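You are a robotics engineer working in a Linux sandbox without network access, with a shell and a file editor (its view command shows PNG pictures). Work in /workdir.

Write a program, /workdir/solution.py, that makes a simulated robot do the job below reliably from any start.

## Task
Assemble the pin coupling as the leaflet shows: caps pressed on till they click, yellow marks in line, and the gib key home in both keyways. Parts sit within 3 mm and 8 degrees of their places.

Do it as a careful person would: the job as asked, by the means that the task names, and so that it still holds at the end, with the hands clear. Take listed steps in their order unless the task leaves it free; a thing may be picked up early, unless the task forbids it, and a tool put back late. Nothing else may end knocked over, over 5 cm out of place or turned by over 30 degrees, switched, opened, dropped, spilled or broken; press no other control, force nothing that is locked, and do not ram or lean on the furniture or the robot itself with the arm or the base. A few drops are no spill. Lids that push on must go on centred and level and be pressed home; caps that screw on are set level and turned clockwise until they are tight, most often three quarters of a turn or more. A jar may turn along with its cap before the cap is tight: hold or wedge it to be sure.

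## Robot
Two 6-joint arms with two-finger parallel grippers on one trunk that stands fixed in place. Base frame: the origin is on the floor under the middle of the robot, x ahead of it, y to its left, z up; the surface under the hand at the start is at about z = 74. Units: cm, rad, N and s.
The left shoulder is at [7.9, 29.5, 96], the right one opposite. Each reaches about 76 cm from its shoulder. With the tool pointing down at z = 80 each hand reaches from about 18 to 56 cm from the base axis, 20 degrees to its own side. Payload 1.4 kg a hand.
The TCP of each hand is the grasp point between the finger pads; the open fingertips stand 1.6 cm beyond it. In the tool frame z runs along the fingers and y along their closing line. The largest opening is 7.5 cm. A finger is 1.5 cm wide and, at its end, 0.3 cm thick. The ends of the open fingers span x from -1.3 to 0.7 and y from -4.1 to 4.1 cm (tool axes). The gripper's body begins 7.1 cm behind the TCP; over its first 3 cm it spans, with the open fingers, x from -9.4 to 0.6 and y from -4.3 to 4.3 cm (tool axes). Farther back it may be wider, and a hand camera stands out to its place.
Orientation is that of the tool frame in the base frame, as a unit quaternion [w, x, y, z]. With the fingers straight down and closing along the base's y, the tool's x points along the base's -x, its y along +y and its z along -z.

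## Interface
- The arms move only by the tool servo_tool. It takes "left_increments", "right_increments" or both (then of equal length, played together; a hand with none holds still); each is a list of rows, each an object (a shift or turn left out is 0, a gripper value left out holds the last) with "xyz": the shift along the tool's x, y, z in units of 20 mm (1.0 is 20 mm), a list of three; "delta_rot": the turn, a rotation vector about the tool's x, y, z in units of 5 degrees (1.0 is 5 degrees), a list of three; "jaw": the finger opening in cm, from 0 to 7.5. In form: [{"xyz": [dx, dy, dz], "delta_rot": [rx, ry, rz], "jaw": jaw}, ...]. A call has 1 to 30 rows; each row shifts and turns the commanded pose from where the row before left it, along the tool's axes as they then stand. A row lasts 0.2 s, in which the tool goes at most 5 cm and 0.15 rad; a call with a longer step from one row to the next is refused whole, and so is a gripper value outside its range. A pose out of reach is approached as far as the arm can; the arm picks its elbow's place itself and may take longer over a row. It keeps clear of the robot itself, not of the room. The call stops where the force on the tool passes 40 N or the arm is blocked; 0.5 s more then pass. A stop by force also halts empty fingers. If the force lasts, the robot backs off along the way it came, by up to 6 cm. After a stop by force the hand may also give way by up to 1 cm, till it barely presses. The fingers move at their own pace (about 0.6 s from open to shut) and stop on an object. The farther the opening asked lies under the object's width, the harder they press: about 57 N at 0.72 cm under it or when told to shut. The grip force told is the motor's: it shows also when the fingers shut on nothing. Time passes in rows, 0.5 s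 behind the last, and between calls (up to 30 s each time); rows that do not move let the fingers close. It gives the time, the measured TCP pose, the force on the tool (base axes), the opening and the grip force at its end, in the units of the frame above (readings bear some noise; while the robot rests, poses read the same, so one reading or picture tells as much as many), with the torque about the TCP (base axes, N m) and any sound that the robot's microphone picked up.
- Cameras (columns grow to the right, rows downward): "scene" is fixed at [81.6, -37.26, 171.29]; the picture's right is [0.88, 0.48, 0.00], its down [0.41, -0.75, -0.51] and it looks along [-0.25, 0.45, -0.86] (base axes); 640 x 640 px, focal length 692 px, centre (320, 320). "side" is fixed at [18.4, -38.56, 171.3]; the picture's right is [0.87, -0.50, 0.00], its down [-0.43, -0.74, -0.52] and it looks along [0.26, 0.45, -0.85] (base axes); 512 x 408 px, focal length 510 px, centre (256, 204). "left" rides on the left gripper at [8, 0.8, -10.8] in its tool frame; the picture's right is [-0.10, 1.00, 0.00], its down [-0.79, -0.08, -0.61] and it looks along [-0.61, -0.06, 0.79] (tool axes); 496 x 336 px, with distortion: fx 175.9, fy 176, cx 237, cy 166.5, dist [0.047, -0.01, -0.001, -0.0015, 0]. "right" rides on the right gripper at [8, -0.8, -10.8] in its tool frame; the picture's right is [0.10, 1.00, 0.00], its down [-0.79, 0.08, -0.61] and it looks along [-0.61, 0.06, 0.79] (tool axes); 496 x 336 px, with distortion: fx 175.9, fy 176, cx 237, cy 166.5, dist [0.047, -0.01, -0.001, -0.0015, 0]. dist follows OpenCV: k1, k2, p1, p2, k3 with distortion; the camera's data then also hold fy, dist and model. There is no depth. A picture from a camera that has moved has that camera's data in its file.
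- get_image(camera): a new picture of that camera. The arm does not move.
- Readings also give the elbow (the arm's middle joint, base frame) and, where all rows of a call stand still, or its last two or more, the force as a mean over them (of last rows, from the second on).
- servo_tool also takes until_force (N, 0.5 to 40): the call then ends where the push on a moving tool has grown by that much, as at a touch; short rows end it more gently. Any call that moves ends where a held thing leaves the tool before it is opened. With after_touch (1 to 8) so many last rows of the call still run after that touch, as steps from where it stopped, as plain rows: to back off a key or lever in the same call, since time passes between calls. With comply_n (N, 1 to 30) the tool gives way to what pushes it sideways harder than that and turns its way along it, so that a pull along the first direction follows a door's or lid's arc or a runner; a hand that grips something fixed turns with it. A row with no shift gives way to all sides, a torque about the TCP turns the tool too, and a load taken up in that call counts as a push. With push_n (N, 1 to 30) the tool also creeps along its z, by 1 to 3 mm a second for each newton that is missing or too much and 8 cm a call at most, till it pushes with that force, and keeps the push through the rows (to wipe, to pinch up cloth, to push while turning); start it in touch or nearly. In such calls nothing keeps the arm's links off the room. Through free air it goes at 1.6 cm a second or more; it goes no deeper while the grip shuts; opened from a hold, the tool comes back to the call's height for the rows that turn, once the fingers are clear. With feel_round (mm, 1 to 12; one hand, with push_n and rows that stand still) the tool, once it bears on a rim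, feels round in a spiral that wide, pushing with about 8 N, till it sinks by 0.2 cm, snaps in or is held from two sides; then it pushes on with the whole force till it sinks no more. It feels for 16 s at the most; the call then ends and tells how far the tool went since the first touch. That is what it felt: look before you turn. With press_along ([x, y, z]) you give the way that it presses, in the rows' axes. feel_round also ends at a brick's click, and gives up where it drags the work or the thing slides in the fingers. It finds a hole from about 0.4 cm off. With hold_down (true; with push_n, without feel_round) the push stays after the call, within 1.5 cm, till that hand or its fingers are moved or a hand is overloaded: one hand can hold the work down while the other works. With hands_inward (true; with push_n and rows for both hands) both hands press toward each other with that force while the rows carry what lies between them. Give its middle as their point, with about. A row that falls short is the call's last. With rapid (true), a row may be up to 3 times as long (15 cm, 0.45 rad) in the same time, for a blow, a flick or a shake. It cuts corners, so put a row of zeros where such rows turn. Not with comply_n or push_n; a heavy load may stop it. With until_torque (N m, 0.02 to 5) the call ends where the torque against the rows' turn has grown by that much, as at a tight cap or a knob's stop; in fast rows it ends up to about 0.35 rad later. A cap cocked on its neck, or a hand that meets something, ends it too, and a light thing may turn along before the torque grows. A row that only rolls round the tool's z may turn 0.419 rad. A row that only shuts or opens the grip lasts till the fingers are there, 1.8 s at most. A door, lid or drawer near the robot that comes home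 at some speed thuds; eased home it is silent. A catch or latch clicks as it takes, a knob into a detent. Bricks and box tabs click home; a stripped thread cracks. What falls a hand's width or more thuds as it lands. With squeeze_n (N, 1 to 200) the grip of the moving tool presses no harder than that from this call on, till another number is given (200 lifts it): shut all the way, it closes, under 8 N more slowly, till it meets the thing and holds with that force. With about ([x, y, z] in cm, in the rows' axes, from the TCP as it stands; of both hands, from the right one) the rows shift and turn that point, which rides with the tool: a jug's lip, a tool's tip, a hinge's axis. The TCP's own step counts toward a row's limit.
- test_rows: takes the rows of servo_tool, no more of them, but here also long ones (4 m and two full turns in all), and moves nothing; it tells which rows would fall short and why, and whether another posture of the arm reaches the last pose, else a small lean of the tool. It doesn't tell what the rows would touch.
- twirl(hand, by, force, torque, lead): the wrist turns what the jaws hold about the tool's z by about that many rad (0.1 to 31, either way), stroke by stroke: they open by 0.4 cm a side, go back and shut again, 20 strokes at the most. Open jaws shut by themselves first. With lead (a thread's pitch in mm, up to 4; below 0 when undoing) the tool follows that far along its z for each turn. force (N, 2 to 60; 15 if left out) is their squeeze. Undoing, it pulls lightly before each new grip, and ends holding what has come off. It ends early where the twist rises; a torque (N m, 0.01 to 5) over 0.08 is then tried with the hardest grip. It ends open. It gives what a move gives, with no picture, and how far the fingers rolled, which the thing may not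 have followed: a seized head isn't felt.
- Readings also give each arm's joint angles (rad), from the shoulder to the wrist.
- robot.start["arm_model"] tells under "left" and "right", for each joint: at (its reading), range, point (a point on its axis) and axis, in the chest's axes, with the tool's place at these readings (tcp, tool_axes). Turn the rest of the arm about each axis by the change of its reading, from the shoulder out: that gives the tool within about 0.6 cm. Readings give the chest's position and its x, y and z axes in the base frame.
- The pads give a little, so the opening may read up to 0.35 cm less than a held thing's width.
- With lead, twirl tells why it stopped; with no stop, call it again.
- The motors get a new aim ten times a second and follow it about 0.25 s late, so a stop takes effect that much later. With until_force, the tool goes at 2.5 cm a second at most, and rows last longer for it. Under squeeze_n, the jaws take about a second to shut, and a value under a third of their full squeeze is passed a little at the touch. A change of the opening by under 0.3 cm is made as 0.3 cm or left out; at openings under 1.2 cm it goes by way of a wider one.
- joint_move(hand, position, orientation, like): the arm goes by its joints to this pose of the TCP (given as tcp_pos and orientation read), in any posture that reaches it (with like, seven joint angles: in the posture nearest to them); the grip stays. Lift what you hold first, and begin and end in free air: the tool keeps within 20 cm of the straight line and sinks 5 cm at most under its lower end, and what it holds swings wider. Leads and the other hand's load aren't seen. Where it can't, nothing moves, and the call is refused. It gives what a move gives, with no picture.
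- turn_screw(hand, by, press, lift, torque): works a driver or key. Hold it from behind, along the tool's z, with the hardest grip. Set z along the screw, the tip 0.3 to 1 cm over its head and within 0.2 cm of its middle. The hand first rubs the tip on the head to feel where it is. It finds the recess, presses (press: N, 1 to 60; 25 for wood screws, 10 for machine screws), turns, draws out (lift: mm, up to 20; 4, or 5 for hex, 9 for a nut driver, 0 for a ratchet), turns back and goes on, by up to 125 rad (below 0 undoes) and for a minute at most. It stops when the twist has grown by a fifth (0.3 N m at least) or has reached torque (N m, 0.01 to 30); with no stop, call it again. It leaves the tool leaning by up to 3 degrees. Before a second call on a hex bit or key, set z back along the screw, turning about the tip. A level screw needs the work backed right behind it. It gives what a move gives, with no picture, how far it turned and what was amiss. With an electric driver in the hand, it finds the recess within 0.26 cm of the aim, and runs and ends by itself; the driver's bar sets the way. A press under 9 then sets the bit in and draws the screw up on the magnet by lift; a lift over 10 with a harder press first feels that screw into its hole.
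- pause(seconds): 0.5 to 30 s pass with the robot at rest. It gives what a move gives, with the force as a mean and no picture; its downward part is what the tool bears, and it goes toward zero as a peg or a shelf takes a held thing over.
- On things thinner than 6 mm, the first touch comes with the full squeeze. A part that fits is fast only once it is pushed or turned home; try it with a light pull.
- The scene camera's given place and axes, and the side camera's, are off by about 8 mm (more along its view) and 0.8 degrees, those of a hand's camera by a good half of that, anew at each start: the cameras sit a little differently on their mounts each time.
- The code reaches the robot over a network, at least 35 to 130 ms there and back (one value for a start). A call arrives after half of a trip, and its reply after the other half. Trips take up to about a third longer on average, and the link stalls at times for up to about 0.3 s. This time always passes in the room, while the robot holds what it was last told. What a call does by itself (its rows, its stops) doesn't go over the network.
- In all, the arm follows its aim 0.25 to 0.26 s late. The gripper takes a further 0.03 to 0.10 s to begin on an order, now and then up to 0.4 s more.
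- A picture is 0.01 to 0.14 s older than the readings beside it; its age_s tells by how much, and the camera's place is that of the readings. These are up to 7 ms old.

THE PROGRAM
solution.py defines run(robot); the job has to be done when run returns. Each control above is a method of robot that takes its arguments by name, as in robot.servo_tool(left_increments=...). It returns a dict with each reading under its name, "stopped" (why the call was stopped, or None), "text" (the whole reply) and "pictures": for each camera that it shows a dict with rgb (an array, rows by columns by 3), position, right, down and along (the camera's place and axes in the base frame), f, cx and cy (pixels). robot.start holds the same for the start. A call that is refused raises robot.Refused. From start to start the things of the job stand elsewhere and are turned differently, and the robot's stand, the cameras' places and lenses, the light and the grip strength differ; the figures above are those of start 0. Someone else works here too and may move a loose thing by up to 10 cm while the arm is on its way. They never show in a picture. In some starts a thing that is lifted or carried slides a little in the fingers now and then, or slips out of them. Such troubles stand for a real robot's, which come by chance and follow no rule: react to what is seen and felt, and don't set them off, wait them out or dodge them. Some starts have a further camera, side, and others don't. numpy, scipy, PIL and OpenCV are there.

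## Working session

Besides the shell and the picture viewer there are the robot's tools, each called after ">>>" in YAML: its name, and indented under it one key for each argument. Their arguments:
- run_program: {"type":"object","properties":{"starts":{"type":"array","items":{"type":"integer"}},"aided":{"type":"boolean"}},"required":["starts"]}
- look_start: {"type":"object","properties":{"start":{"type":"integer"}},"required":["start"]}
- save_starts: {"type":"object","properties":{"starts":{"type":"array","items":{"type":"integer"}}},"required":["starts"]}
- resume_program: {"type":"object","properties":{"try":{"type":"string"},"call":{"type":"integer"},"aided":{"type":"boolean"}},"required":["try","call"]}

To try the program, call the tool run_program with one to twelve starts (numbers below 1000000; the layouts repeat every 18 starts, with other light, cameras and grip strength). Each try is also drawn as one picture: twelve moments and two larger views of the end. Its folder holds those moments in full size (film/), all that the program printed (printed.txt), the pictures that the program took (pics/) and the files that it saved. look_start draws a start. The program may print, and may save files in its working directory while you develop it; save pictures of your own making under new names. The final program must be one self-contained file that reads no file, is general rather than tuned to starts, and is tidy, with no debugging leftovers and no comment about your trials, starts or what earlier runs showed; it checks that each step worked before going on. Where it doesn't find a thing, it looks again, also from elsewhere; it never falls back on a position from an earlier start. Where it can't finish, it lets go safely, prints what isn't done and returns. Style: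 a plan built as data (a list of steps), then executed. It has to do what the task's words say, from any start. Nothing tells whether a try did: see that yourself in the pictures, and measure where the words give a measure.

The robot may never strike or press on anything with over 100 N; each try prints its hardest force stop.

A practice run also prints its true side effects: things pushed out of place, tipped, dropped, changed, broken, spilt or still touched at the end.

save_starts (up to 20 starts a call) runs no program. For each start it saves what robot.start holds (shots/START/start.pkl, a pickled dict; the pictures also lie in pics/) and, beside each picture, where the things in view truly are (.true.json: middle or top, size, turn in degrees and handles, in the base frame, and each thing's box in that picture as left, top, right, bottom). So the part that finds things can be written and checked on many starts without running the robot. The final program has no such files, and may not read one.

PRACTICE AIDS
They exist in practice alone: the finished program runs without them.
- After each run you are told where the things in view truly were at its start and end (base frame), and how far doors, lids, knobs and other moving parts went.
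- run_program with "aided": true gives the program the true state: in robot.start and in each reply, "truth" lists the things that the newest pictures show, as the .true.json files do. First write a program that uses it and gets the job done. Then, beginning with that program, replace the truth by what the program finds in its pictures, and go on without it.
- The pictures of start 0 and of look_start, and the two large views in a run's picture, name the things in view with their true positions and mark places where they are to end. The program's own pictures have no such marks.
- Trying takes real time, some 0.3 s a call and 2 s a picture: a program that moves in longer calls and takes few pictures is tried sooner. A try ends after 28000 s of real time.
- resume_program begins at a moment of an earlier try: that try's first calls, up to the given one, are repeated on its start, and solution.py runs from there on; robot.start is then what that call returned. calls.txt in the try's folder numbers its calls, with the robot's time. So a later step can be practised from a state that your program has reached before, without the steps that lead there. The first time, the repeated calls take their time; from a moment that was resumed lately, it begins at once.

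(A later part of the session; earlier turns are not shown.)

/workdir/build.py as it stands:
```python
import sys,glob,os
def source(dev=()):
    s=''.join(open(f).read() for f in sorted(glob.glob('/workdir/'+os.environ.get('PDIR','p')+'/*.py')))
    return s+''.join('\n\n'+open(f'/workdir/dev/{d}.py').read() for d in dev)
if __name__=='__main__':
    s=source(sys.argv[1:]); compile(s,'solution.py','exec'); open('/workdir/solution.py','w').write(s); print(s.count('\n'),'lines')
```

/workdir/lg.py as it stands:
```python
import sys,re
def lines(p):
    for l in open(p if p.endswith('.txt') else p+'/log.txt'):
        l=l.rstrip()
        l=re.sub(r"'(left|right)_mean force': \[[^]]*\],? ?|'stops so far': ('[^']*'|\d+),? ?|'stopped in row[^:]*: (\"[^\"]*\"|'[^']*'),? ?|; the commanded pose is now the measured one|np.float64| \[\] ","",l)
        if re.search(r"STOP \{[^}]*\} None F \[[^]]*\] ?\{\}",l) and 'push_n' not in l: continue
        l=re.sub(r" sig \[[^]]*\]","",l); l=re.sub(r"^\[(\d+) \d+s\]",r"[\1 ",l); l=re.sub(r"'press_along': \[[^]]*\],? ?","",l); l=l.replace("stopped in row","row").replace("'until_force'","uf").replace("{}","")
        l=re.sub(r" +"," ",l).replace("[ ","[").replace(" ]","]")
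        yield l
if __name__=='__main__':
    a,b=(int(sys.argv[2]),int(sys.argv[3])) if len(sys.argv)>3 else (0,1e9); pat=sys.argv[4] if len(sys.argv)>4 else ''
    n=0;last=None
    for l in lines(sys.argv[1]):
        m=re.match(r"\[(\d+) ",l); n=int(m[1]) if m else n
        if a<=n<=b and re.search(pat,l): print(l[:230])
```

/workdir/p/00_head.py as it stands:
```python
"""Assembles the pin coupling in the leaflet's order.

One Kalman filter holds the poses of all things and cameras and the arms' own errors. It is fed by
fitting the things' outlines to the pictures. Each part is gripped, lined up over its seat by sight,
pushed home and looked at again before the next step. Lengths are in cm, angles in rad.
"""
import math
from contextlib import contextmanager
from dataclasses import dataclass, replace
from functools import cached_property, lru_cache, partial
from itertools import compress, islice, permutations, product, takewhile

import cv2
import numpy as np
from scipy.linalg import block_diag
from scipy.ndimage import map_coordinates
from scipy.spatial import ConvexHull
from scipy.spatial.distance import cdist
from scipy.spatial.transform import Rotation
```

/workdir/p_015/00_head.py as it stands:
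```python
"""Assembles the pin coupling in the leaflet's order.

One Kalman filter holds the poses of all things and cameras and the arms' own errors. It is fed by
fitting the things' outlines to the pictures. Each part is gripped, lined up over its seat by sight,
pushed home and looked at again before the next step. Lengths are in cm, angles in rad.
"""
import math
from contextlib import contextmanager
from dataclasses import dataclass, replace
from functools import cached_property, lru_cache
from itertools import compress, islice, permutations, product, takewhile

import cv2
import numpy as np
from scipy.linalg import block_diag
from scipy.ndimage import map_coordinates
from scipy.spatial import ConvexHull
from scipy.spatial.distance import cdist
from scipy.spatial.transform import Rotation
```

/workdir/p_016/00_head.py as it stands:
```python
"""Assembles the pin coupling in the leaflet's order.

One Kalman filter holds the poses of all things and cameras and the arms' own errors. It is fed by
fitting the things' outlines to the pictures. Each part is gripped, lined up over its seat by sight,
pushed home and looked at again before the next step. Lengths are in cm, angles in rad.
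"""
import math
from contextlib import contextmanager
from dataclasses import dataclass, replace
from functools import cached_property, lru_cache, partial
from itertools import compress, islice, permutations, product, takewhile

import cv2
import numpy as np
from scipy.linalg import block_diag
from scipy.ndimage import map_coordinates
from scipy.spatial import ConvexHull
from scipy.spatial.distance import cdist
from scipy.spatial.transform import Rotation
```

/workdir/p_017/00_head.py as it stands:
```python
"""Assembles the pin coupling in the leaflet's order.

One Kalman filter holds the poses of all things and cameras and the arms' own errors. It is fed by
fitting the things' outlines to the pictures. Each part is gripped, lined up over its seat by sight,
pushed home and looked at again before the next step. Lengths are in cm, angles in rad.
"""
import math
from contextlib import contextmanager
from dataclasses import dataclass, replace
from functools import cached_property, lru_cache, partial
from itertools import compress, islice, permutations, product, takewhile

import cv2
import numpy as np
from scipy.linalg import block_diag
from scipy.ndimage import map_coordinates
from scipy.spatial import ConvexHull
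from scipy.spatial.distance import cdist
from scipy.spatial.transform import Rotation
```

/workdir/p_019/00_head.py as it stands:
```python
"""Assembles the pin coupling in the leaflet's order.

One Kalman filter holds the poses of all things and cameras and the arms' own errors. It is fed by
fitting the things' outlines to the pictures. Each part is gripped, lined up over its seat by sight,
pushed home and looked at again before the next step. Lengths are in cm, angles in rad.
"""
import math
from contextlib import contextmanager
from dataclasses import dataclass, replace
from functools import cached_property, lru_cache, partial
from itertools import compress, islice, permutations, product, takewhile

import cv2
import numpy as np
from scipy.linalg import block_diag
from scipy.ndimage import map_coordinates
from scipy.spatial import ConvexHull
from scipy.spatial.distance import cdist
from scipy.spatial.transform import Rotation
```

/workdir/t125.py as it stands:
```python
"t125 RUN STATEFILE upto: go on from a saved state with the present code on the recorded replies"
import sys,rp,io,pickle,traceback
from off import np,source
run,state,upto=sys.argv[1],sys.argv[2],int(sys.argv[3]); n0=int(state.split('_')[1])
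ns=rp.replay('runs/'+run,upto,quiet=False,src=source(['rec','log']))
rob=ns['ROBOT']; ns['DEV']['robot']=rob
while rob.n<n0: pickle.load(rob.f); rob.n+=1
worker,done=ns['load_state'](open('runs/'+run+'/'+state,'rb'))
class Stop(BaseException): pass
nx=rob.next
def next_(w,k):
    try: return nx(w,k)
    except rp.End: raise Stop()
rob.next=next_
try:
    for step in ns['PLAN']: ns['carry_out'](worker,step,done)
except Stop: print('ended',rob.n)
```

```bash
cd /workdir && sed 's/^ns=rp.replay(.*/ns=rp.replay("runs\/"+run,upto,quiet=False,src=source(["rec","log"]).replace(" if not self.lean]","]").replace("not hand.bears())","True)").replace("and not hand.bears()",""))/' t125.py > t126.py; time python3 -W ignore t126.py 019_start141 state_764_gibkey.pkl 830 2>&1 | cut -c1-170 | tail -12; time python3 -W ignore t10.py 3 2>&1 | tail -5 | cut -c1-200
```

```text
[809 826s]   watch from [-33.05   1.27   9.25] right tilt 41 head 88
[811 826s]    TURNED [ 0.34  3.8   0.17 13.39 -0.03  0.08]
[811 826s]   obs off [-1.73 -4.16 75.14] lean 14.3 yaw 0.1 sig [0.24 0.31 0.4 ] low:0.68/0 upp:0.75/7 gib:0.88/1 | low:0.71/2 upp:0.60/2 gib:0.84/2
[812 828s]   watch from [-33.27   1.9    9.69] right tilt 56 head 88
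[814 828s]   obs off [ 0.86 -3.36 66.81] lean 14.2 yaw 0.3 sig [0.17 0.26 0.23] low:0.69/2 upp:0.73/10 gib:0.94/4 | low:0.73/1 upp:0.60/1 gib:0.77/1
[817 829s]   obs off [-0.15 -4.9  63.59] lean 14.5 yaw 0.4 sig [0.15 0.24 0.22] low:0.72/5 upp:0.74/18 gib:0.92/1 | low:0.73/1 upp:0.60/1 gib:0.74/2
[820 832s]   obs off [ 2.22 -6.97 34.26] lean 14.6 yaw 0.2 sig [0.12 0.24 0.22] low:0.78/2 upp:0.72/1 gib:0.93/1 | low:0.72/0 upp:0.60/0 gib:0.79/4
[823 833s]   obs off [ 0.91 -8.44 29.35] lean 15.3 yaw 0.1 sig [0.11 0.24 0.21] low:0.82/2 upp:0.71/3 gib:0.94/1 | low:0.72/1 upp:0.60/0 gib:0.70/0
[826 834s]   obs off [ 0.54 -6.63 32.98] lean 15.4 yaw 0.4 sig [0.11 0.23 0.22] low:0.80/1 upp:0.72/8 gib:0.94/1 | low:0.72/1 upp:0.57/1 gib:0.82/2
[827 836s]    STOP {'until_force': 14.0} stopped in row 5 (right hand): force F [2.3 0.8 0.1] [] {'stopped in row 5 (right hand)': "the force on the tool changed by as mu
[829 836s]   obs off [-0.2  -6.39 25.51] lean 15.4 yaw 0.3 sig [0.11 0.24 0.21] low:0.82/0 upp:0.71/10 gib:0.85/0 | low:0.71/2 upp:0.60/1 gib:0.49/3
ended 831
3 cpu 23 sim 488 calls 284 pics 301 apart 5.2 []
real	0m7.374s
user	0m7.481s
sys	0m0.192s

real	0m23.072s
user	0m23.190s
sys	0m0.053s
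```

```bash
cd /workdir && time python3 -W ignore t125.py 019_start145 state_85_pin1.pkl 100 2>&1 | cut -c1-170 | tail -8; grep -n "" p/00_head.py; awk 'length>150' p/*.py | wc -l; awk 'length>140' p/*.py | wc -l
```

```text
[85 0s] STEP pin 1
[94 160s]    forget pin [57.03  2.25 75.05]
[94 160s]  INSPECTED ('pin', array([59.05,  1.29, 74.7 ]), 'axis', array([ 0.96, -0.18, -0.2 ]), 1.12, [None, 0.42, None])
[94 160s] PICK pin [62.29  2.67 73.98]  left tilt 40 head -30 open 2.4 cost 1.2
[97 170s]   confirm [62.19  2.76 73.98] rate/sur (0.67, 0.1) sig [0.72 0.47 0.53]
[99 171s]   confirm [62.23  2.73 74.  ] rate/sur (0.7, 8.7) sig [0.6  0.43 0.43]
ended 101
1:"""Assembles the pin coupling in the leaflet's order.
2:
3:One Kalman filter holds the poses of all things and cameras and the arms' own errors. It is fed by
4:fitting the things' outlines to the pictures. Each part is gripped, lined up over its seat by sight,
5:pushed home and looked at again before the next step. Lengths are in cm, angles in rad.
6:"""
7:import math
8:from contextlib import contextmanager
9:from dataclasses import dataclass, replace
10:from functools import cached_property, lru_cache, partial
11:from itertools import compress, islice, permutations, product, takewhile
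12:
13:import cv2
14:import numpy as np
15:from scipy.linalg import block_diag
16:from scipy.ndimage import map_coordinates
17:from scipy.spatial import ConvexHull
18:from scipy.spatial.distance import cdist
19:from scipy.spatial.transform import Rotation
20:
2
8
real	0m4.477s
user	0m4.990s
sys	0m0.098s
```

```bash
cd /workdir && python3 build.py rec log snap && cp solution.py v/solution_020.py && rm -rf p_020 && cp -r p p_020 && df -h . | tail -1 && du -sh runs
```

```text
2983 lines
/dev/vda        252G   26G   56G  32% /
23G	runs
```

>>> run_program:
  starts: [148,149,150,151,152,153,154,155,156,157,158,159]

```text
start 148: the program ran to its end; ended at 530 s after 325 calls; force stops 0; side effects: none; picture: runs/020_start148/film.png
truly, at the start (base frame, cm): drive pin middle [43.3, 7.3, 75.0], turned 130.0 degrees; brass pin washer middle [49.6, 21.8, 76.2], turned -99.0 degrees; rubber buffer middle [38.4, -45.6, 74.8], turned -146.0 degrees; drive pin middle [45.3, -13.0, 77.0], turned -85.0 degrees; brass pin washer middle [48.8, 17.0, 76.2], turned -99.0 degrees; rubber buffer middle [38.8, -52.5, 74.8], turned 26.0 degrees; drive pin middle [37.0, -6.0, 76.2], turned -27.0 degrees; brass pin washer middle [48.1, 12.3, 76.2], turned -99.0 degrees; rubber buffer middle [62.4, -12.9, 74.8], turned 121.0 degrees; drive pin middle [41.1, -5.6, 76.2], turned -58.0 degrees; brass pin washer middle [47.4, 7.6, 76.2], turned -99.0 degrees; rubber buffer middle [64.1, -36.6, 74.8], turned -54.0 degrees; centring piece middle [46.1, -3.4, 75.1], turned -41.0 degrees; upper coupling half middle [47.4, -39.2, 75.7], turned 10.0 degrees; keywayed shaft middle [64.6, 1.6, 77.1], turned 174.0 degrees; gib key middle [57.5, 12.5, 76.5], turned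 -90.0 degrees
truly, at the end (base frame, cm): drive pin middle [48.6, -8.6, 80.2], turned 65.0 degrees; brass pin washer middle [49.6, 21.8, 76.2], turned -98.0 degrees; rubber buffer middle [38.4, -45.6, 74.8], turned -146.0 degrees; drive pin middle [45.3, -13.0, 77.0], turned -85.0 degrees; brass pin washer middle [48.9, 17.1, 76.2], turned -98.0 degrees; rubber buffer middle [38.8, -52.5, 74.8], turned 26.0 degrees; drive pin middle [53.4, -13.4, 80.2], turned -72.0 degrees; brass pin washer middle [48.2, 12.3, 76.2], turned -98.0 degrees; rubber buffer middle [62.4, -12.9, 74.8], turned 121.0 degrees; drive pin middle [53.4, -8.6, 80.2], turned -58.0 degrees; brass pin washer middle [47.5, 7.6, 76.2], turned -98.0 degrees; rubber buffer middle [64.1, -36.6, 74.8], turned -54.0 degrees; centring piece middle [51.0, -11.0, 79.7], turned -101.0 degrees; upper coupling half middle [47.4, -39.2, 75.7], turned 10.0 degrees; keywayed shaft middle [64.6, 1.6, 77.1], turned 174.0 degrees; gib key middle [57.5, 12.5, 76.5], turned -90.0 degrees
the pin left the fingers
no pin can be found or reached
Not done: pin 4, washer 1, washer 2, washer 3, washer 4, buffer 1, buffer 2, buffer 3, buffer 4, cap 1, cap 2, cap 3, cap 4, upper half, shaft, gib key

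start 149: the program ran to its end; ended at 999 s after 842 calls; force stops 0; side effects: none; picture: runs/020_start149/film.png
truly, at the start (base frame, cm): drive pin middle [64.2, 13.4, 76.2], turned -71.0 degrees; brass pin washer middle [38.0, 28.2, 76.2], turned -90.0 degrees; rubber buffer middle [21.7, -3.4, 74.8], turned 32.0 degrees; drive pin middle [34.2, 6.3, 76.2], turned -21.0 degrees; brass pin washer middle [38.0, 23.4, 76.2], turned -90.0 degrees; rubber buffer middle [21.7, -41.5, 74.8], turned -23.0 degrees; drive pin middle [21.7, 20.9, 76.2], turned 27.0 degrees; brass pin washer middle [38.0, 18.6, 76.2], turned -90.0 degrees; rubber buffer middle [43.7, -32.0, 74.8], turned -60.0 degrees; drive pin middle [54.8, 30.4, 76.2], turned -124.0 degrees; brass pin washer middle [38.0, 13.8, 76.2], turned -90.0 degrees; rubber buffer middle [29.3, -11.1, 74.8], turned 101.0 degrees; centring piece middle [28.8, 5.8, 75.1], turned -173.0 degrees; upper coupling half middle [32.7, -21.5, 75.7], turned 29.0 degrees; keywayed shaft middle [49.5, -0.4, 77.1], turned -6.0 degrees; gib key middle [45.8, 14.0, 76.5], turned -88.0 degrees
truly, at the end (base frame, cm): drive pin middle [43.4, -8.4, 80.2], turned -102.0 degrees; brass pin washer middle [38.5, -8.4, 79.9], turned 164.0 degrees; rubber buffer middle [38.5, -8.4, 80.9], turned 61.0 degrees; rubber buffer middle [38.6, -3.5, 80.9], turned 54.0 degrees; drive pin middle [38.6, -3.5, 80.2], turned 74.0 degrees; rubber buffer middle [43.3, -8.4, 80.9], turned -65.0 degrees; drive pin middle [38.6, -8.4, 80.2], turned -168.0 degrees; rubber buffer middle [43.4, -3.6, 80.9], turned 91.0 degrees; centring piece middle [41.0, -6.0, 79.7], turned 156.0 degrees; upper coupling half middle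 [40.9, -6.0, 81.9], turned -91.0 degrees; keywayed shaft middle [40.9, -6.1, 83.9], turned -93.0 degrees; gib key middle [40.9, -7.5, 83.0], turned -92.0 degrees; red retaining cap middle [38.6, -3.5, 82.3], turned -158.0 degrees; red retaining cap middle [43.4, -3.6, 82.3], turned 128.0 degrees; red retaining cap middle [43.4, -8.4, 82.3], turned 100.0 degrees; red retaining cap middle [38.6, -8.4, 82.3], turned 142.0 degrees
the fingers missed the buffer
the fingers missed the buffer
the fingers missed the buffer
no way for the left hand
the cap isn't where it was
The coupling is assembled.

start 150: the program ran to its end; ended at 871 s after 851 calls; force stops 0; side effects: none; picture: runs/020_start150/film.png
truly, at the start (base frame, cm): drive pin middle [69.8, 10.8, 76.2], turned -125.0 degrees; brass pin washer middle [52.2, 24.6, 76.2], turned -88.0 degrees; rubber buffer middle [41.7, -37.6, 74.8], turned 179.0 degrees; drive pin middle [49.2, 30.7, 76.2], turned 22.0 degrees; brass pin washer middle [52.3, 19.8, 76.2], turned -88.0 degrees; rubber buffer middle [46.3, -26.1, 74.8], turned 162.0 degrees; drive pin middle [42.5, 9.7, 76.2], turned 26.0 degrees; brass pin washer middle [52.5, 15.0, 76.2], turned -88.0 degrees; rubber buffer middle [38.5, -12.9, 74.8], turned -69.0 degrees; drive pin middle [40.0, -6.8, 76.2], turned -150.0 degrees; brass pin washer middle [52.6, 10.2, 76.2], turned -88.0 degrees; rubber buffer middle [54.9, -27.2, 74.8], turned -131.0 degrees; centring piece middle [50.5, 39.0, 75.1], turned -105.0 degrees; upper coupling half middle [60.9, -17.4, 75.7], turned -151.0 degrees; keywayed shaft middle [51.9, 44.7, 77.1], turned 10.0 degrees; gib key middle [63.0, 24.6, 76.5], turned -82.0 degrees
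truly, at the end (base frame, cm): brass pin washer middle [53.6, -3.4, 79.9], turned -58.0 degrees; rubber buffer middle [53.6, -3.3, 80.9], turned -137.0 degrees; rubber buffer middle [53.6, 1.5, 80.9], turned 160.0 degrees; rubber buffer middle [58.4, -3.4, 80.9], turned -126.0 degrees; upper coupling half middle [56.0, -0.9, 81.9], turned -91.0 degrees; keywayed shaft middle [56.0, -0.8, 83.9], turned -91.0 degrees; gib key middle [56.0, -2.3, 83.0], turned -90.0 degrees; red retaining cap middle [58.4, -3.4, 82.3], turned 36.0 degrees; red retaining cap middle [58.4, 1.4, 82.3], turned -133.0 degrees; red retaining cap middle [53.6, 1.5, 82.3], turned 98.0 degrees; red retaining cap middle [53.6, -3.3, 82.3], turned -157.0 degrees; pin block middle [43.1, 26.0, 75.0], turned -90.0 degrees; washer rail middle [52.4, 17.4, 75.2], turned -88.0 degrees; shaft block middle [62.2, 31.5, 75.0], turned -82.0 degrees
the shaft isn't where it was
the shaft isn't where it was
The coupling is assembled.

start 151: the program ran to its end; ended at 912 s after 859 calls; force stops 3, the hardest at 42 N; side effects: none; picture: runs/020_start151/film.png
truly, at the start (base frame, cm): drive pin middle [33.1, 25.9, 76.2], turned -53.0 degrees; brass pin washer middle [48.6, 25.8, 76.2], turned -86.0 degrees; rubber buffer middle [49.6, -0.3, 74.8], turned 48.0 degrees; drive pin middle [51.7, 4.9, 76.2], turned -104.0 degrees; brass pin washer middle [48.9, 21.0, 76.2], turned -86.0 degrees; rubber buffer middle [41.1, -13.6, 74.8], turned 69.0 degrees; drive pin middle [42.3, 23.5, 76.2], turned 142.0 degrees; brass pin washer middle [49.3, 16.3, 76.2], turned -86.0 degrees; rubber buffer middle [31.8, -36.4, 74.8], turned -88.0 degrees; drive pin middle [55.8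, 27.8, 76.2], turned -74.0 degrees; brass pin washer middle [49.6, 11.5, 76.2], turned -86.0 degrees; rubber buffer middle [37.6, -19.3, 74.8], turned -122.0 degrees; centring piece middle [66.5, 24.7, 75.1], turned 24.0 degrees; upper coupling half middle [54.9, -49.5, 75.7], turned -100.0 degrees; keywayed shaft middle [61.6, -12.5, 77.1], turned -31.0 degrees; gib key middle [68.6, -2.5, 76.5], turned -78.0 degrees
truly, at the end (base frame, cm): drive pin middle [48.6, -13.4, 80.2], turned -129.0 degrees; brass pin washer middle [48.6, -13.4, 79.9], turned -76.0 degrees; rubber buffer middle [53.4, -8.5, 80.9], turned 53.0 degrees; drive pin middle [53.4, -8.5, 80.2], turned -101.0 degrees; brass pin washer middle [48.5, -8.5, 79.9], turned -107.0 degrees; rubber buffer middle [53.4, -13.3, 80.9], turned 40.0 degrees; drive pin middle [53.4, -13.3, 80.2], turned 144.0 degrees; brass pin washer middle [53.4, -13.3, 79.9], turned -149.0 degrees; rubber buffer middle [48.6, -13.3, 80.9], turned -57.0 degrees; drive pin middle [48.6, -8.5, 80.2], turned -112.0 degrees; brass pin washer middle [53.4, -8.5, 79.9], turned -104.0 degrees; rubber buffer middle [48.6, -8.5, 80.9], turned -123.0 degrees; centring piece middle [51.0, -10.9, 79.7], turned -22.0 degrees; upper coupling half middle [51.0, -10.9, 81.9], turned -89.0 degrees; keywayed shaft middle [51.0, -10.8, 83.9], turned -87.0 degrees; gib key middle [51.1, -12.3, 83.0], turned -89.0 degrees
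no way for the right hand
the gib key doesn't go in
The coupling is assembled.

start 152: the program ran to its end; ended at 1059 s after 830 calls; force stops 0; side effects: none; picture: runs/020_start152/film.png
truly, at the start (base frame, cm): drive pin middle [62.2, 22.7, 76.2], turned 61.0 degrees; brass pin washer middle [37.7, 17.3, 76.2], turned -101.0 degrees; rubber buffer middle [32.4, -36.4, 74.8], turned 95.0 degrees; drive pin middle [50.9, -10.8, 76.2], turned 90.0 degrees; brass pin washer middle [36.8, 12.6, 76.2], turned -101.0 degrees; rubber buffer middle [48.4, -32.0, 74.8], turned -106.0 degrees; drive pin middle [30.7, -10.1, 76.2], turned 142.0 degrees; brass pin washer middle [35.9, 7.8, 76.2], turned -101.0 degrees; rubber buffer middle [53.5, -27.9, 74.8], turned 19.0 degrees; drive pin middle [44.3, -21.0, 77.0], turned 12.0 degrees; brass pin washer middle [35.1, 3.1, 76.2], turned -101.0 degrees; rubber buffer middle [43.2, -38.5, 74.8], turned 16.0 degrees; centring piece middle [38.1, 23.8, 75.1], turned -169.0 degrees; upper coupling half middle [41.3, -55.8, 75.7], turned 107.0 degrees; keywayed shaft middle [43.1, 20.4, 77.1], turned 146.0 degrees; gib key middle [49.0, 4.1, 76.5], turned -90.0 degrees
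truly, at the end (base frame, cm): brass pin washer middle [38.5, -18.4, 79.9], turned -164.0 degrees; rubber buffer middle [38.6, -13.5, 80.9], turned 114.0 degrees; rubber buffer middle [43.4, -18.4, 80.9], turned -107.0 degrees; rubber buffer middle [43.4, -13.6, 80.9], turned 49.0 degrees; drive pin middle [38.6, -18.4, 80.2], turned 86.0 degrees; rubber buffer middle [38.5, -18.4, 80.9], turned 53.0 degrees; centring piece middle [41.0, -16.0, 79.7], turned 160.0 degrees; upper coupling half middle [40.9, -15.9, 81.9], turned -91.0 degrees; keywayed shaft middle [40.9, -16.0, 83.9], turned -90.0 degrees; gib key middle [40.9, -17.4, 83.0], turned -91.0 degrees; red retaining cap middle [38.6, -18.4, 82.3], turned -156.0 degrees; red retaining cap middle [43.4, -13.6, 82.3], turned 118.0 degrees; red retaining cap middle [38.6, -13.6, 82.3], turned -116.0 degrees; red retaining cap middle [43.4, -18.4, 82.3], turned -41.0 degrees; pin block middle [28.0, 11.0, 75.0], turned -90.0 degrees; washer rail middle [36.4, 10.2, 75.2], turned -100.0 degrees
the pin isn't where it was
the pin isn't where it was
the fingers missed the pin
no way for the right hand
The coupling is assembled.

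start 153: the program ran to its end; ended at 792 s after 775 calls; force stops 0; side effects: none; picture: runs/020_start153/film.png
truly, at the start (base frame, cm): drive pin middle [69.0, 32.5, 76.2], turned -111.0 degrees; brass pin washer middle [45.0, 30.2, 76.2], turned -74.0 degrees; rubber buffer middle [35.8, -11.8, 74.8], turned -34.0 degrees; drive pin middle [43.9, 41.5, 76.2], turned 27.0 degrees; brass pin washer middle [46.4, 25.6, 76.2], turned -74.0 degrees; rubber buffer middle [47.0, -25.1, 74.8], turned 58.0 degrees; drive pin middle [63.9, 22.3, 76.2], turned 136.0 degrees; brass pin washer middle [47.7, 21.0, 76.2], turned -74.0 degrees; rubber buffer middle [52.3, -6.0, 74.8], turned 40.0 degrees; drive pin middle [34.8, 0.7, 76.2], turned -147.0 degrees; brass pin washer middle [49.1, 16.4, 76.2], turned -74.0 degrees; rubber buffer middle [40.8, -20.5, 74.8], turned 95.0 degrees; centring piece middle [65.5, 39.3, 75.1], turned -101.0 degrees; upper coupling half middle [50.9, -15.7, 75.7], turned -3.0 degrees; keywayed shaft middle [42.3, 10.5, 77.1], turned 29.0 degrees; gib key middle [58.7, 28.9, 76.5], turned -86.0 degrees
truly, at the end (base frame, cm): drive pin middle [48.6, 6.4, 80.1], turned -137.0 degrees; brass pin washer middle [48.6, 1.6, 79.9], turned -59.0 degrees; rubber buffer middle [53.5, 1.6, 80.9], turned -5.0 degrees; brass pin washer middle [48.6, 6.4, 79.9], turned -87.0 degrees; rubber buffer middle [48.7, 1.6, 80.9], turned 72.0 degrees; drive pin middle [53.4, 6.4, 80.2], turned 135.0 degrees; brass pin washer middle [53.4, 1.6, 79.9], turned -90.0 degrees; rubber buffer middle [53.5, 6.4, 80.9], turned 36.0 degrees; drive pin middle [53.4, 1.6, 80.2], turned -132.0 degrees; brass pin washer middle [53.4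, 6.4, 79.9], turned -45.0 degrees; rubber buffer middle [48.6, 6.4, 80.9], turned 83.0 degrees; centring piece middle [51.0, 4.0, 79.7], turned -146.0 degrees; upper coupling half middle [51.1, 4.1, 81.9], turned -90.0 degrees; keywayed shaft middle [51.1, 4.1, 83.9], turned -89.0 degrees; gib key middle [51.1, 2.7, 83.0], turned -89.0 degrees; red retaining cap middle [53.4, 1.6, 82.3], turned -17.0 degrees
The coupling is assembled.

start 154: the program ran to its end; ended at 270 s after 165 calls; force stops 0; side effects: cp centre on the floor; picture: runs/020_start154/film.png
truly, at the start (base frame, cm): drive pin middle [50.6, 8.4, 76.2], turned 64.0 degrees; brass pin washer middle [45.4, 36.8, 76.2], turned -92.0 degrees; rubber buffer middle [66.3, 9.1, 74.8], turned 34.0 degrees; drive pin middle [36.0, 7.7, 76.2], turned 38.0 degrees; brass pin washer middle [45.3, 32.0, 76.2], turned -92.0 degrees; rubber buffer middle [45.8, -41.9, 74.8], turned 7.0 degrees; drive pin middle [31.4, 21.8, 76.2], turned 22.0 degrees; brass pin washer middle [45.1, 27.2, 76.2], turned -92.0 degrees; rubber buffer middle [40.2, 4.5, 74.8], turned -70.0 degrees; drive pin middle [56.3, 39.3, 76.2], turned 107.0 degrees; brass pin washer middle [44.9, 22.4, 76.2], turned -92.0 degrees; rubber buffer middle [49.9, -20.4, 74.8], turned 32.0 degrees; centring piece middle [60.2, 19.6, 75.4], turned 46.0 degrees; upper coupling half middle [63.9, -14.7, 75.7], turned -17.0 degrees; keywayed shaft middle [53.0, 32.4, 77.1], turned -168.0 degrees; gib key middle [65.6, 17.4, 76.5], turned -67.0 degrees
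truly, at the end (base frame, cm): drive pin middle [50.6, 8.4, 76.2], turned 64.0 degrees; brass pin washer middle [45.4, 36.8, 76.2], turned -92.0 degrees; rubber buffer middle [66.3, 9.1, 74.8], turned 34.0 degrees; drive pin middle [36.0, 7.7, 76.2], turned 38.0 degrees; brass pin washer middle [45.3, 32.0, 76.2], turned -92.0 degrees; rubber buffer middle [45.8, -41.9, 74.8], turned 7.0 degrees; drive pin middle [31.4, 21.8, 76.2], turned 22.0 degrees; brass pin washer middle [45.1, 27.2, 76.2], turned -92.0 degrees; rubber buffer middle [40.2, 4.5, 74.8], turned -70.0 degrees; drive pin middle [56.3, 39.3, 76.2], turned 107.0 degrees; brass pin washer middle [44.9, 22.4, 76.2], turned -92.0 degrees; rubber buffer middle [49.9, -20.4, 74.8], turned 32.0 degrees; centring piece middle [24.9, 8.2, 1.1], turned 25.0 degrees; upper coupling half middle [63.9, -14.7, 75.7], turned -17.0 degrees; keywayed shaft middle [53.0, 32.4, 77.1], turned -168.0 degrees; gib key middle [65.6, 17.4, 76.5], turned -67.0 degrees
the centring piece left the fingers
no centring piece can be found or reached
Not done: centring piece, pin 1, pin 2, pin 3, pin 4, washer 1, washer 2, washer 3, washer 4, buffer 1, buffer 2, buffer 3, buffer 4, cap 1, cap 2, cap 3, cap 4, upper half, shaft, gib key

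start 155: the program ran to its end; ended at 714 s after 695 calls; force stops 0; side effects: none; picture: runs/020_start155/film.png
truly, at the start (base frame, cm): drive pin middle [37.8, 1.4, 76.2], turned -40.0 degrees; brass pin washer middle [46.4, 23.8, 76.2], turned -86.0 degrees; rubber buffer middle [59.7, -25.7, 74.8], turned 114.0 degrees; drive pin middle [53.9, 27.9, 76.2], turned 90.0 degrees; brass pin washer middle [46.8, 19.0, 76.2], turned -86.0 degrees; rubber buffer middle [40.1, -15.1, 74.8], turned 40.0 degrees; drive pin middle [28.6, -4.1, 76.2], turned -163.0 degrees; brass pin washer middle [47.1, 14.3, 76.2], turned -86.0 degrees; rubber buffer middle [47.4, -31.6, 74.8], turned 13.0 degrees; drive pin middle [46.7, 3.0, 76.2], turned 123.0 degrees; brass pin washer middle [47.5, 9.5, 76.2], turned -86.0 degrees; rubber buffer middle [42.2, -53.0, 74.8], turned -144.0 degrees; centring piece middle [59.6, 29.5, 75.1], turned 176.0 degrees; upper coupling half middle [58.6, -15.5, 75.7], turned -88.0 degrees; keywayed shaft middle [57.1, -3.6, 77.1], turned 81.0 degrees; gib key middle [59.2, 6.6, 76.5], turned -79.0 degrees
truly, at the end (base frame, cm): drive pin middle [48.4, -8.4, 80.2], turned -84.0 degrees; brass pin washer middle [43.6, -8.4, 79.9], turned -73.0 degrees; rubber buffer middle [48.4, -8.3, 80.9], turned 110.0 degrees; drive pin middle [43.6, -8.4, 80.2], turned 17.0 degrees; brass pin washer middle [43.5, -3.6, 79.9], turned -119.0 degrees; rubber buffer middle [48.4, -3.5, 80.9], turned 42.0 degrees; drive pin middle [43.6, -3.6, 80.2], turned -162.0 degrees; brass pin washer middle [48.4, -8.4, 79.9], turned -89.0 degrees; rubber buffer middle [43.6, -3.5, 80.9], turned 15.0 degrees; drive pin middle [48.4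, -3.6, 80.2], turned 110.0 degrees; brass pin washer middle [48.4, -3.5, 79.9], turned -101.0 degrees; rubber buffer middle [43.6, -8.4, 80.9], turned -85.0 degrees; centring piece middle [46.0, -5.9, 79.7], turned 130.0 degrees; upper coupling half middle [46.0, -5.9, 81.9], turned -90.0 degrees; keywayed shaft middle [46.0, -5.9, 83.9], turned -91.0 degrees; gib key middle [46.0, -7.3, 83.0], turned -90.0 degrees
The coupling is assembled.

start 156: the program ran to its end; ended at 1032 s after 908 calls; force stops 0; side effects: none; picture: runs/020_start156/film.png
truly, at the start (base frame, cm): drive pin middle [76.8, 31.0, 76.2], turned 168.0 degrees; brass pin washer middle [50.1, 40.4, 76.2], turned -110.0 degrees; rubber buffer middle [43.6, 12.3, 74.8], turned -34.0 degrees; drive pin middle [59.3, 43.9, 76.2], turned -102.0 degrees; brass pin washer middle [48.4, 35.9, 76.2], turned -110.0 degrees; rubber buffer middle [39.9, -32.1, 74.8], turned -178.0 degrees; drive pin middle [41.2, 17.2, 76.2], turned -152.0 degrees; brass pin washer middle [46.8, 31.3, 76.2], turned -110.0 degrees; rubber buffer middle [59.0, -15.8, 74.8], turned -102.0 degrees; drive pin middle [32.2, 34.2, 76.2], turned -57.0 degrees; brass pin washer middle [45.2, 26.8, 76.2], turned -110.0 degrees; rubber buffer middle [40.2, 5.9, 74.8], turned 44.0 degrees; centring piece middle [52.7, 11.3, 75.4], turned -170.0 degrees; upper coupling half middle [47.9, -22.1, 75.7], turned 140.0 degrees; keywayed shaft middle [49.7, 51.2, 77.1], turned 92.0 degrees; gib key middle [62.7, 16.3, 76.5], turned -90.0 degrees
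truly, at the end (base frame, cm): rubber buffer middle [53.4, 6.5, 80.9], turned -4.0 degrees; rubber buffer middle [48.6, 1.7, 80.9], turned -148.0 degrees; rubber buffer middle [48.6, 6.5, 80.9], turned -102.0 degrees; rubber buffer middle [53.4, 1.7, 80.9], turned 44.0 degrees; upper coupling half middle [51.0, 4.1, 81.9], turned -89.0 degrees; keywayed shaft middle [51.0, 4.1, 83.9], turned -92.0 degrees; gib key middle [51.0, 2.7, 83.0], turned -88.0 degrees; red retaining cap middle [53.4, 1.6, 82.3], turned -7.0 degrees; red retaining cap middle [53.4, 6.5, 82.3], turned -82.0 degrees; red retaining cap middle [48.6, 1.7, 82.3], turned 128.0 degrees; red retaining cap middle [48.6, 6.5, 82.3], turned -173.0 degrees; pin block middle [38.0, 31.1, 75.0], turned -90.0 degrees; washer rail middle [47.6, 33.5, 75.2], turned -110.0 degrees; shaft block middle [62.7, 23.2, 75.0], turned -90.0 degrees
the upper half left the fingers
The coupling is assembled.

start 157: the program ran to its end; ended at 787 s after 776 calls; force stops 0; side effects: none; picture: runs/020_start157/film.png
truly, at the start (base frame, cm): drive pin middle [45.9, 10.3, 76.2], turned -161.0 degrees; brass pin washer middle [49.2, 32.0, 76.2], turned -92.0 degrees; rubber buffer middle [41.6, -36.8, 74.8], turned 37.0 degrees; drive pin middle [32.7, 15.0, 76.2], turned -41.0 degrees; brass pin washer middle [49.1, 27.2, 76.2], turned -92.0 degrees; rubber buffer middle [33.3, -7.8, 74.8], turned 117.0 degrees; drive pin middle [42.2, -3.3, 76.2], turned 123.0 degrees; brass pin washer middle [49.0, 22.4, 76.2], turned -92.0 degrees; rubber buffer middle [30.3, -0.3, 74.8], turned 28.0 degrees; drive pin middle [30.7, 5.9, 76.2], turned 19.0 degrees; brass pin washer middle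 [48.8, 17.6, 76.2], turned -92.0 degrees; rubber buffer middle [40.3, -45.1, 74.8], turned 125.0 degrees; centring piece middle [64.5, 16.2, 75.1], turned -100.0 degrees; upper coupling half middle [59.3, -37.4, 75.7], turned 96.0 degrees; keywayed shaft middle [49.9, 45.3, 77.1], turned -16.0 degrees; gib key middle [60.3, 23.4, 76.5], turned -98.0 degrees
truly, at the end (base frame, cm): rubber buffer middle [48.5, 1.4, 80.9], turned 50.0 degrees; brass pin washer middle [48.5, 1.4, 79.9], turned -119.0 degrees; rubber buffer middle [53.3, 1.4, 80.9], turned 133.0 degrees; brass pin washer middle [53.3, -3.4, 79.9], turned -102.0 degrees; rubber buffer middle [53.4, -3.4, 80.9], turned -35.0 degrees; brass pin washer middle [53.4, 1.4, 79.9], turned -60.0 degrees; rubber buffer middle [48.5, -3.4, 80.9], turned -175.0 degrees; centring piece middle [51.0, -1.0, 79.7], turned -118.0 degrees; upper coupling half middle [51.0, -0.9, 81.9], turned -90.0 degrees; keywayed shaft middle [51.0, -0.9, 83.9], turned -90.0 degrees; gib key middle [51.0, -2.3, 83.0], turned -90.0 degrees; red retaining cap middle [48.6, -3.4, 82.3], turned -7.0 degrees; red retaining cap middle [48.6, 1.4, 82.3], turned -149.0 degrees; red retaining cap middle [53.4, -3.4, 82.3], turned -73.0 degrees; red retaining cap middle [53.4, 1.4, 82.3], turned -157.0 degrees; pin block middle [38.0, 26.1, 75.0], turned -90.0 degrees
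the buffer isn't where it was
The coupling is assembled.

start 158: the program ran to its end; ended at 669 s after 627 calls; force stops 0; side effects: none; picture: runs/020_start158/film.png
truly, at the start (base frame, cm): drive pin middle [31.3, 25.2, 76.2], turned 124.0 degrees; brass pin washer middle [48.6, 33.0, 76.2], turned -90.0 degrees; rubber buffer middle [51.2, -50.7, 74.8], turned 126.0 degrees; drive pin middle [40.1, 7.8, 76.2], turned 49.0 degrees; brass pin washer middle [48.6, 28.2, 76.2], turned -90.0 degrees; rubber buffer middle [67.4, -17.8, 74.8], turned 104.0 degrees; drive pin middle [33.9, 3.9, 76.2], turned -81.0 degrees; brass pin washer middle [48.6, 23.4, 76.2], turned -90.0 degrees; rubber buffer middle [40.4, -14.3, 74.8], turned 105.0 degrees; drive pin middle [38.5, -9.8, 76.2], turned 87.0 degrees; brass pin washer middle [48.6, 18.6, 76.2], turned -90.0 degrees; rubber buffer middle [35.1, -18.2, 74.8], turned -144.0 degrees; centring piece middle [67.3, 2.6, 75.1], turned 57.0 degrees; upper coupling half middle [54.6, -37.3, 75.7], turned 112.0 degrees; keywayed shaft middle [67.2, 20.7, 77.1], turned -177.0 degrees; gib key middle [56.5, 4.4, 76.5], turned -104.0 degrees
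truly, at the end (base frame, cm): drive pin middle [48.6, -8.4, 80.2], turned 170.0 degrees; brass pin washer middle [48.6, -8.4, 79.9], turned -89.0 degrees; rubber buffer middle [48.5, -8.4, 80.9], turned -173.0 degrees; brass pin washer middle [48.6, -3.6, 79.9], turned -120.0 degrees; rubber buffer middle [53.4, -8.4, 80.9], turned 90.0 degrees; brass pin washer middle [53.4, -8.4, 79.9], turned -103.0 degrees; rubber buffer middle [53.4, -3.6, 80.9], turned 104.0 degrees; brass pin washer middle [53.4, -3.6, 79.9], turned -76.0 degrees; rubber buffer middle [48.6, -3.6, 80.9], turned -144.0 degrees; centring piece middle [51.0, -6.0, 79.7], turned 38.0 degrees; upper coupling half middle [54.6, -37.3, 75.7], turned 112.0 degrees; keywayed shaft middle [67.2, 20.7, 77.1], turned -177.0 degrees; gib key middle [56.5, 4.4, 76.5], turned -104.0 degrees; red retaining cap middle [48.6, -3.6, 82.3], turned -144.0 degrees; red retaining cap middle [53.4, -3.6, 82.3], turned 105.0 degrees; red retaining cap middle [28.8, -13.1, 74.5], turned 75.0 degrees
no cap can be found or reached
Not done: cap 4, upper half, shaft, gib key

start 159: the program ran to its end; ended at 936 s after 860 calls; force stops 0; side effects: none; picture: runs/020_start159/film.png
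truly, at the start (base frame, cm): drive pin middle [32.8, 11.5, 76.2], turned 66.0 degrees; brass pin washer middle [46.2, 37.3, 76.2], turned -88.0 degrees; rubber buffer middle [53.0, -12.9, 74.8], turned 126.0 degrees; drive pin middle [71.0, 38.1, 76.2], turned 46.0 degrees; brass pin washer middle [46.4, 32.5, 76.2], turned -88.0 degrees; rubber buffer middle [36.0, 2.5, 74.8], turned 16.0 degrees; drive pin middle [35.9, 38.9, 76.2], turned -129.0 degrees; brass pin washer middle [46.5, 27.7, 76.2], turned -88.0 degrees; rubber buffer middle [54.7, -18.9, 74.8], turned -88.0 degrees; drive pin middle [55.0, 8.7, 76.2], turned 101.0 degrees; brass pin washer middle [46.7, 22.9, 76.2], turned -88.0 degrees; rubber buffer middle [36.4, -28.0, 74.8], turned 88.0 degrees; centring piece middle [31.8, 31.9, 75.1], turned -88.0 degrees; upper coupling half middle [53.4, -28.4, 75.7], turned 9.0 degrees; keywayed shaft middle [53.1, 37.0, 77.1], turned -99.0 degrees; gib key middle [68.1, 18.6, 76.5], turned -55.0 degrees
truly, at the end (base frame, cm): rubber buffer middle [53.4, 1.5, 80.9], turned 152.0 degrees; rubber buffer middle [48.6, 1.5, 80.9], turned 33.0 degrees; rubber buffer middle [53.4, -3.3, 80.9], turned -94.0 degrees; rubber buffer middle [48.6, -3.3, 80.9], turned 118.0 degrees; upper coupling half middle [51.0, -0.9, 81.9], turned -89.0 degrees; keywayed shaft middle [51.0, -0.9, 83.9], turned -92.0 degrees; gib key middle [51.0, -2.3, 83.0], turned -89.0 degrees; red retaining cap middle [48.6, -3.4, 82.3], turned -142.0 degrees; red retaining cap middle [53.4, 1.5, 82.3], turned -150.0 degrees; red retaining cap middle [53.4, -3.3, 82.3], turned -11.0 degrees; red retaining cap middle [48.6, 1.4, 82.3], turned -37.0 degrees; pin block middle [38.1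, 26.1, 75.0], turned -90.0 degrees; washer rail middle [46.5, 30.1, 75.2], turned -88.0 degrees; shaft block middle [64.0, 24.3, 75.0], turned -55.0 degrees
The coupling is assembled.
```

```bash
cd /workdir; python3 -W ignore lg.py runs/020_start148 0 400 'STEP|PICK|PUT|TROUBLE|FOUND|INSPECT|forget|picked|SEARCHED|ERROR' | cut -c1-170 | uniq | head -60; python3 -W ignore lg.py runs/020_start154 0 170 | cut -c1-190 | uniq | head -50
```

```text
[29 FOUND ('gib key', array([43.43, 7.46, 75.2]), 'axis', array([-0.95, -0.06, -0.29]), 1.3, [0.61, None, None])
[29 FOUND ('gib key', array([64.86, 3.12, 74.46]), 'axis', array([0.72, 0.65, -0.24]), 1.11, [None, None, 0.46])
[29 SEARCHED [('lower ', [51, -11], 1.7), ('upper ', [47, -39], 1.7), ('leafle', [73, -16], 1.7), ('pin ra', [38, 14], 1.9), ('washer', [48, 15], 1.8), ('key ra', [57, 20
[29 STEP centring piece
[29 PICK centring piece [46.09 -3.11 74.01] right tilt 15 head 90 open 4.6 cost 0.6
[38 picked w 3.08 grip err mm/deg [-1.19 0. 0.06 -0. 0.31 -0.1]
[40 PUT centring piece [51.04 -10.73 78.55] (0.6,) lower half
[58 STEP pin 1
[58 PICK pin [41.13 -5.27 73.99] right tilt 25 head 30 open 2.4 cost 0.3
[68 picked w 0.87 grip err mm/deg [-0.88 -0. 0.64 0. -0.28 -0.37]
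[70 PUT pin [53.44 -8.34 77.85] (1.3,) lower half
[84 STEP pin 2
[84 PICK pin [36.94 -5.67 74.03] right tilt 25 head 45 open 2.4 cost 0.3
[96 picked w 0.84 grip err mm/deg [-1.41 -0. -0.34 -0. 0.02 -0.26]
[98 PUT pin [53.43 -13.14 77.86] (1.3,) lower half
[118 STEP pin 3
[147 forget gib key [45.4 7.59 75.38]
[147 forget gib key [63.2 2.11 74.93]
[147 FOUND ('pin', array([43.38, 7.77, 74.97]), 'axis', array([0.95, 0.09, 0.29]), 0.94, [None, None, None])
[147 SEARCHED [('lower ', [51, -11], 1.7), ('upper ', [47, -39], 1.7), ('leafle', [73, -17], 1.7), ('pin ra', [38, 14], 1.9), ('washer', [48, 15], 1.9), ('key ra', [57, 2
[153 forget pin [41.23 7.55 74.31]
[153 INSPECTED ('pin', array([43.26, 7.67, 75.05]), 'axis', array([0.97, 0.1 , 0.24]), 1.18, [0.47, 0.52, 0.37])
[153 PICK pin [41.09 7.45 74.51] lying left tilt 25 head 6 open 2.4 cost 0.6
[164 picked w 0.84 grip err mm/deg [0.85 -0. -0.35 -0. -0.57 -0.26]
[165 forget pin rack [38.02 14.28 74.04]
[165 forget pin [40.97 7.4 76.45]
[165 TROUBLE the pin left the fingers
[175 FOUND ('pin', array([44.01, 7.73, 75.27]), 'axis', array([0.94, 0.07, 0.34]), 1.09, [0.26, None, 0.54])
[175 SEARCHED [('lower ', [51, -11], 1.7), ('upper ', [47, -39], 1.7), ('leafle', [73, -17], 1.7), ('washer', [48, 15], 1.8), ('key ra', [57, 20], 1.9), ('washer', [49, 1
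[181 forget pin [41.9 7.55 74.51]
[181 INSPECTED ('pin', array([44.1 , 7.72, 75.33]), 'axis', array([0.91, 0.09, 0.41]), 1.21, [0.44, 0.49, 0.3])
[181 PICK pin [42.06 7.53 74.41] lying right tilt 33 head 5 open 2.4 cost 1.3
[191 picked w 0.84 grip err mm/deg [-0.55 0. -2.06 0. 0.13 -0.]
[193 PUT pin [30.89 -17.93 75.06] () None
[205 forget pin [30.61 -17.91 75.06]
[205 INSPECTED ('pin', array([32.24, -16.08, 74.75]), 'axis', array([0.4 , 0.9 , -0.15]), 1.31, [0.43, 0.72, 0.4])
[205 PICK pin [31.33 -18.11 75.08] lying left tilt 51 head -114 open 2.4 cost 3.7
[216 picked w 0.87 grip err mm/deg [0.53 0. 0.78 0. -0.36 -0.02]
[218 PUT pin [48.61 -8.33 77.85] (1.3,) lower half
[233 STEP pin 4
[262 SEARCHED [('lower ', [51, -11], 1.7), ('upper ', [47, -39], 1.7), ('leafle', [73, -16], 1.7), ('washer', [48, 15], 2.0), ('key ra', [57, 20], 1.9), ('washer', [49, 1
[290 SEARCHED [('lower ', [51, -11], 1.7), ('upper ', [47, -39], 1.8), ('leafle', [73, -17], 1.7), ('washer', [48, 15], 2.0), ('key ra', [57, 20], 1.9), ('washer', [49, 1
[318 FOUND ('pin', array([45.3 , -12.85, 77.06]), 'axis', array([-0., 0., 1.]), 1.4, [0.88, 0.46, 0.33])
[318 SEARCHED [('lower ', [51, -11], 1.7), ('upper ', [47, -39], 1.7), ('leafle', [73, -17], 1.7), ('washer', [48, 15], 2.0), ('key ra', [57, 20], 1.9), ('washer', [49, 1
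[324 forget pin [45.3 -12.86 74.81]
[324 INSPECTED None
[29 FOUND ('centring piece', array([60. , 19.86, 75.43]), 'axis', array([-0.35, -0.58, 0.73]), 1.57, [0.61, 0.74, 0.68])
[29 SEARCHED [('lower ', [51, -1], 1.8), ('upper ', [64, -15], 1.8), ('leafle', [73, 8], 1.7), ('pin ra', [38, 26], 1.8), ('washer', [45, 30], 1.9), ('key ra', [63, 24], 1.7), ('washer', [45
[29 STEP centring piece
[35 forget centring piece [60.37 20.5 74.64]
[35 INSPECTED ('centring piece', array([59.99, 19.89, 75.45]), 'axis', array([-0.33, -0.6 , 0.73]), 1.61, [0.68, 0.79, 0.67])
[35 PICK centring piece [60.35 20.55 74.64] lying left tilt 33 head 39 open 5.06 cost 3.3
[37 confirm [60.27 20.47 74.63] rate/sur (0.84, 1.7)
[39 confirm [60.28 20.49 74.62] rate/sur (0.81, 1.4)
[44 picked w 3.17 grip err mm/deg [0.55 0. 0.8 -0. -0.6 0.07]
[46 PUT centring piece [32.25 9.86 74.26] () None
[48 obs off [2.1 -4.24 26.51] lean 0.4 low:0.93/1 cen:0.64/1
[49 STOP {uf: 8.0} row 13 (left hand): force F [2.3 -1.7 2.9]
[50 obs off [-0.35 0.75 0.61] lean 0.5 low:0.51/0 cen:0.58/1
[50 insert -> True {'feel': False}
[59 forget centring piece [32.21 9.93 74.26]
[59 INSPECTED ('centring piece', array([32.77, 10.21, 75.12]), 'axis', array([-0., 0., 1.]), 1.75, [0.85, 0.8, 0.84])
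[59 PICK centring piece [32.77 10.21 74.02] left tilt 25 head -30 open 4.6 cost 0.3
[61 confirm [32.77 10.2 74.05] rate/sur (0.77, 0.9)
[63 confirm [32.76 10.22 74.06] rate/sur (0.78, 0.8)
[68 picked w 3.07 grip err mm/deg [0.29 -0. 0.73 -0. 0.1 -0.6]
[70 PUT centring piece [50.85 -0.87 78.56] (0.6,) lower half
[71 forget centring piece [38.51 6.13 83.9]
[71 TROUBLE the centring piece left the fingers
[81 SEARCHED [('lower ', [51, -1], 1.8), ('upper ', [64, -15], 1.7), ('leafle', [73, 8], 1.7), ('pin ra', [38, 26], 1.9), ('washer', [45, 30], 2.0), ('key ra', [63, 24], 1.9), ('washer', [45
[109 SEARCHED [('lower ', [51, -1], 1.8), ('upper ', [64, -15], 1.8), ('leafle', [73, 8], 1.7), ('pin ra', [38, 26], 2.0), ('washer', [45, 30], 2.0), ('key ra', [63, 24], 1.9), ('washer', [4
[137 SEARCHED [('lower ', [51, -1], 1.8), ('upper ', [64, -15], 1.8), ('leafle', [73, 8], 1.7), ('pin ra', [38, 26], 1.9), ('washer', [45, 30], 2.0), ('key ra', [63, 24], 1.9), ('washer', [4
[165 SEARCHED [('lower ', [51, -1], 1.8), ('upper ', [64, -15], 1.7), ('leafle', [73, 8], 1.7), ('pin ra', [38, 26], 2.0), ('washer', [45, 30], 2.0), ('key ra', [63, 24], 1.9), ('washer', [4
```

```bash
cd /workdir && python3 -W ignore lg.py runs/020_start158 0 700 'STEP cap|PICK cap|PUT cap|TROUBLE|FOUND|INSPECT|forget|ERROR' | cut -c1-170 | uniq | head -40; grep SEARCHED runs/020_start158/log.txt | sed -n '1p;$p' | cut -c1-1000
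```

```text
[454 STEP cap 1
[454 PICK cap [53.5 -22.88 73.98] right tilt 25 head 15 open 3.0 cost 1.1
[465 PUT cap [53.21 -3.45 81.77] (0.6,) pin
[485 STEP cap 2
[485 PICK cap [57.59 -26.1 73.94] right tilt 25 head -0 open 3.0 cost 1.3
[496 PUT cap [53.21 -8.3 81.8] (0.6,) pin
[513 STEP cap 3
[513 PICK cap [35.92 -27.14 74.01] right tilt 25 head 0 open 3.0 cost 0.8
[524 PUT cap [48.41 -3.48 81.81] (0.6,) pin
[542 STEP cap 4
[571 FOUND ('pin', array([92.95, -22.92, 76.19]), 'axis', array([0.17, 0.54, -0.83]), 0.89, [0.4, None, None])
[571 forget pin [92.58 -24.13 78.05]
[29 36s] SEARCHED [('upper ', [55, -37], 1.7), ('lower ', [51, -6], 1.7), ('leafle', [73, -2], 1.7), ('washer', [48, 26], 1.9), ('pin ra', [38, 21], 1.9), ('key ra', [58, 11], 1.9), ('washer', [48, 33], 1.4), ('washer', [48, 28], 1.4), ('washer', [48, 19], 1.4), ('washer', [48, 24], 1.4), ('gib ke', [56, 5], 1.5), ('centri', [67, 3], 1.8), ('buffer', [51, -51], 1.9), ('cap', [58, -26], 1.8), ('cap', [54, -23], 1.8), ('buffer', [67, -18], 1.8), ('cap', [36, -27], 1.9), ('shaft', [67, 21], 1.6), ('buffer', [40, -14], 1.8), ('buffer', [35, -18], 1.9), ('pin', [31, 25], 1.6), ('pin', [40, 8], 1.5), ('pin', [34, 4], 1.6), ('pin', [38, -10], 1.6)]
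[627 669s] SEARCHED [('upper ', [54, -37], 1.7), ('lower ', [51, -6], 1.7), ('leafle', [73, -2], 1.7), ('washer', [48, 26], 2.0), ('pin ra', [38, 21], 2.0), ('key ra', [58, 11], 1.9), ('gib ke', [56, 5], 1.4), ('shaft', [67, 21], 1.6)]
```

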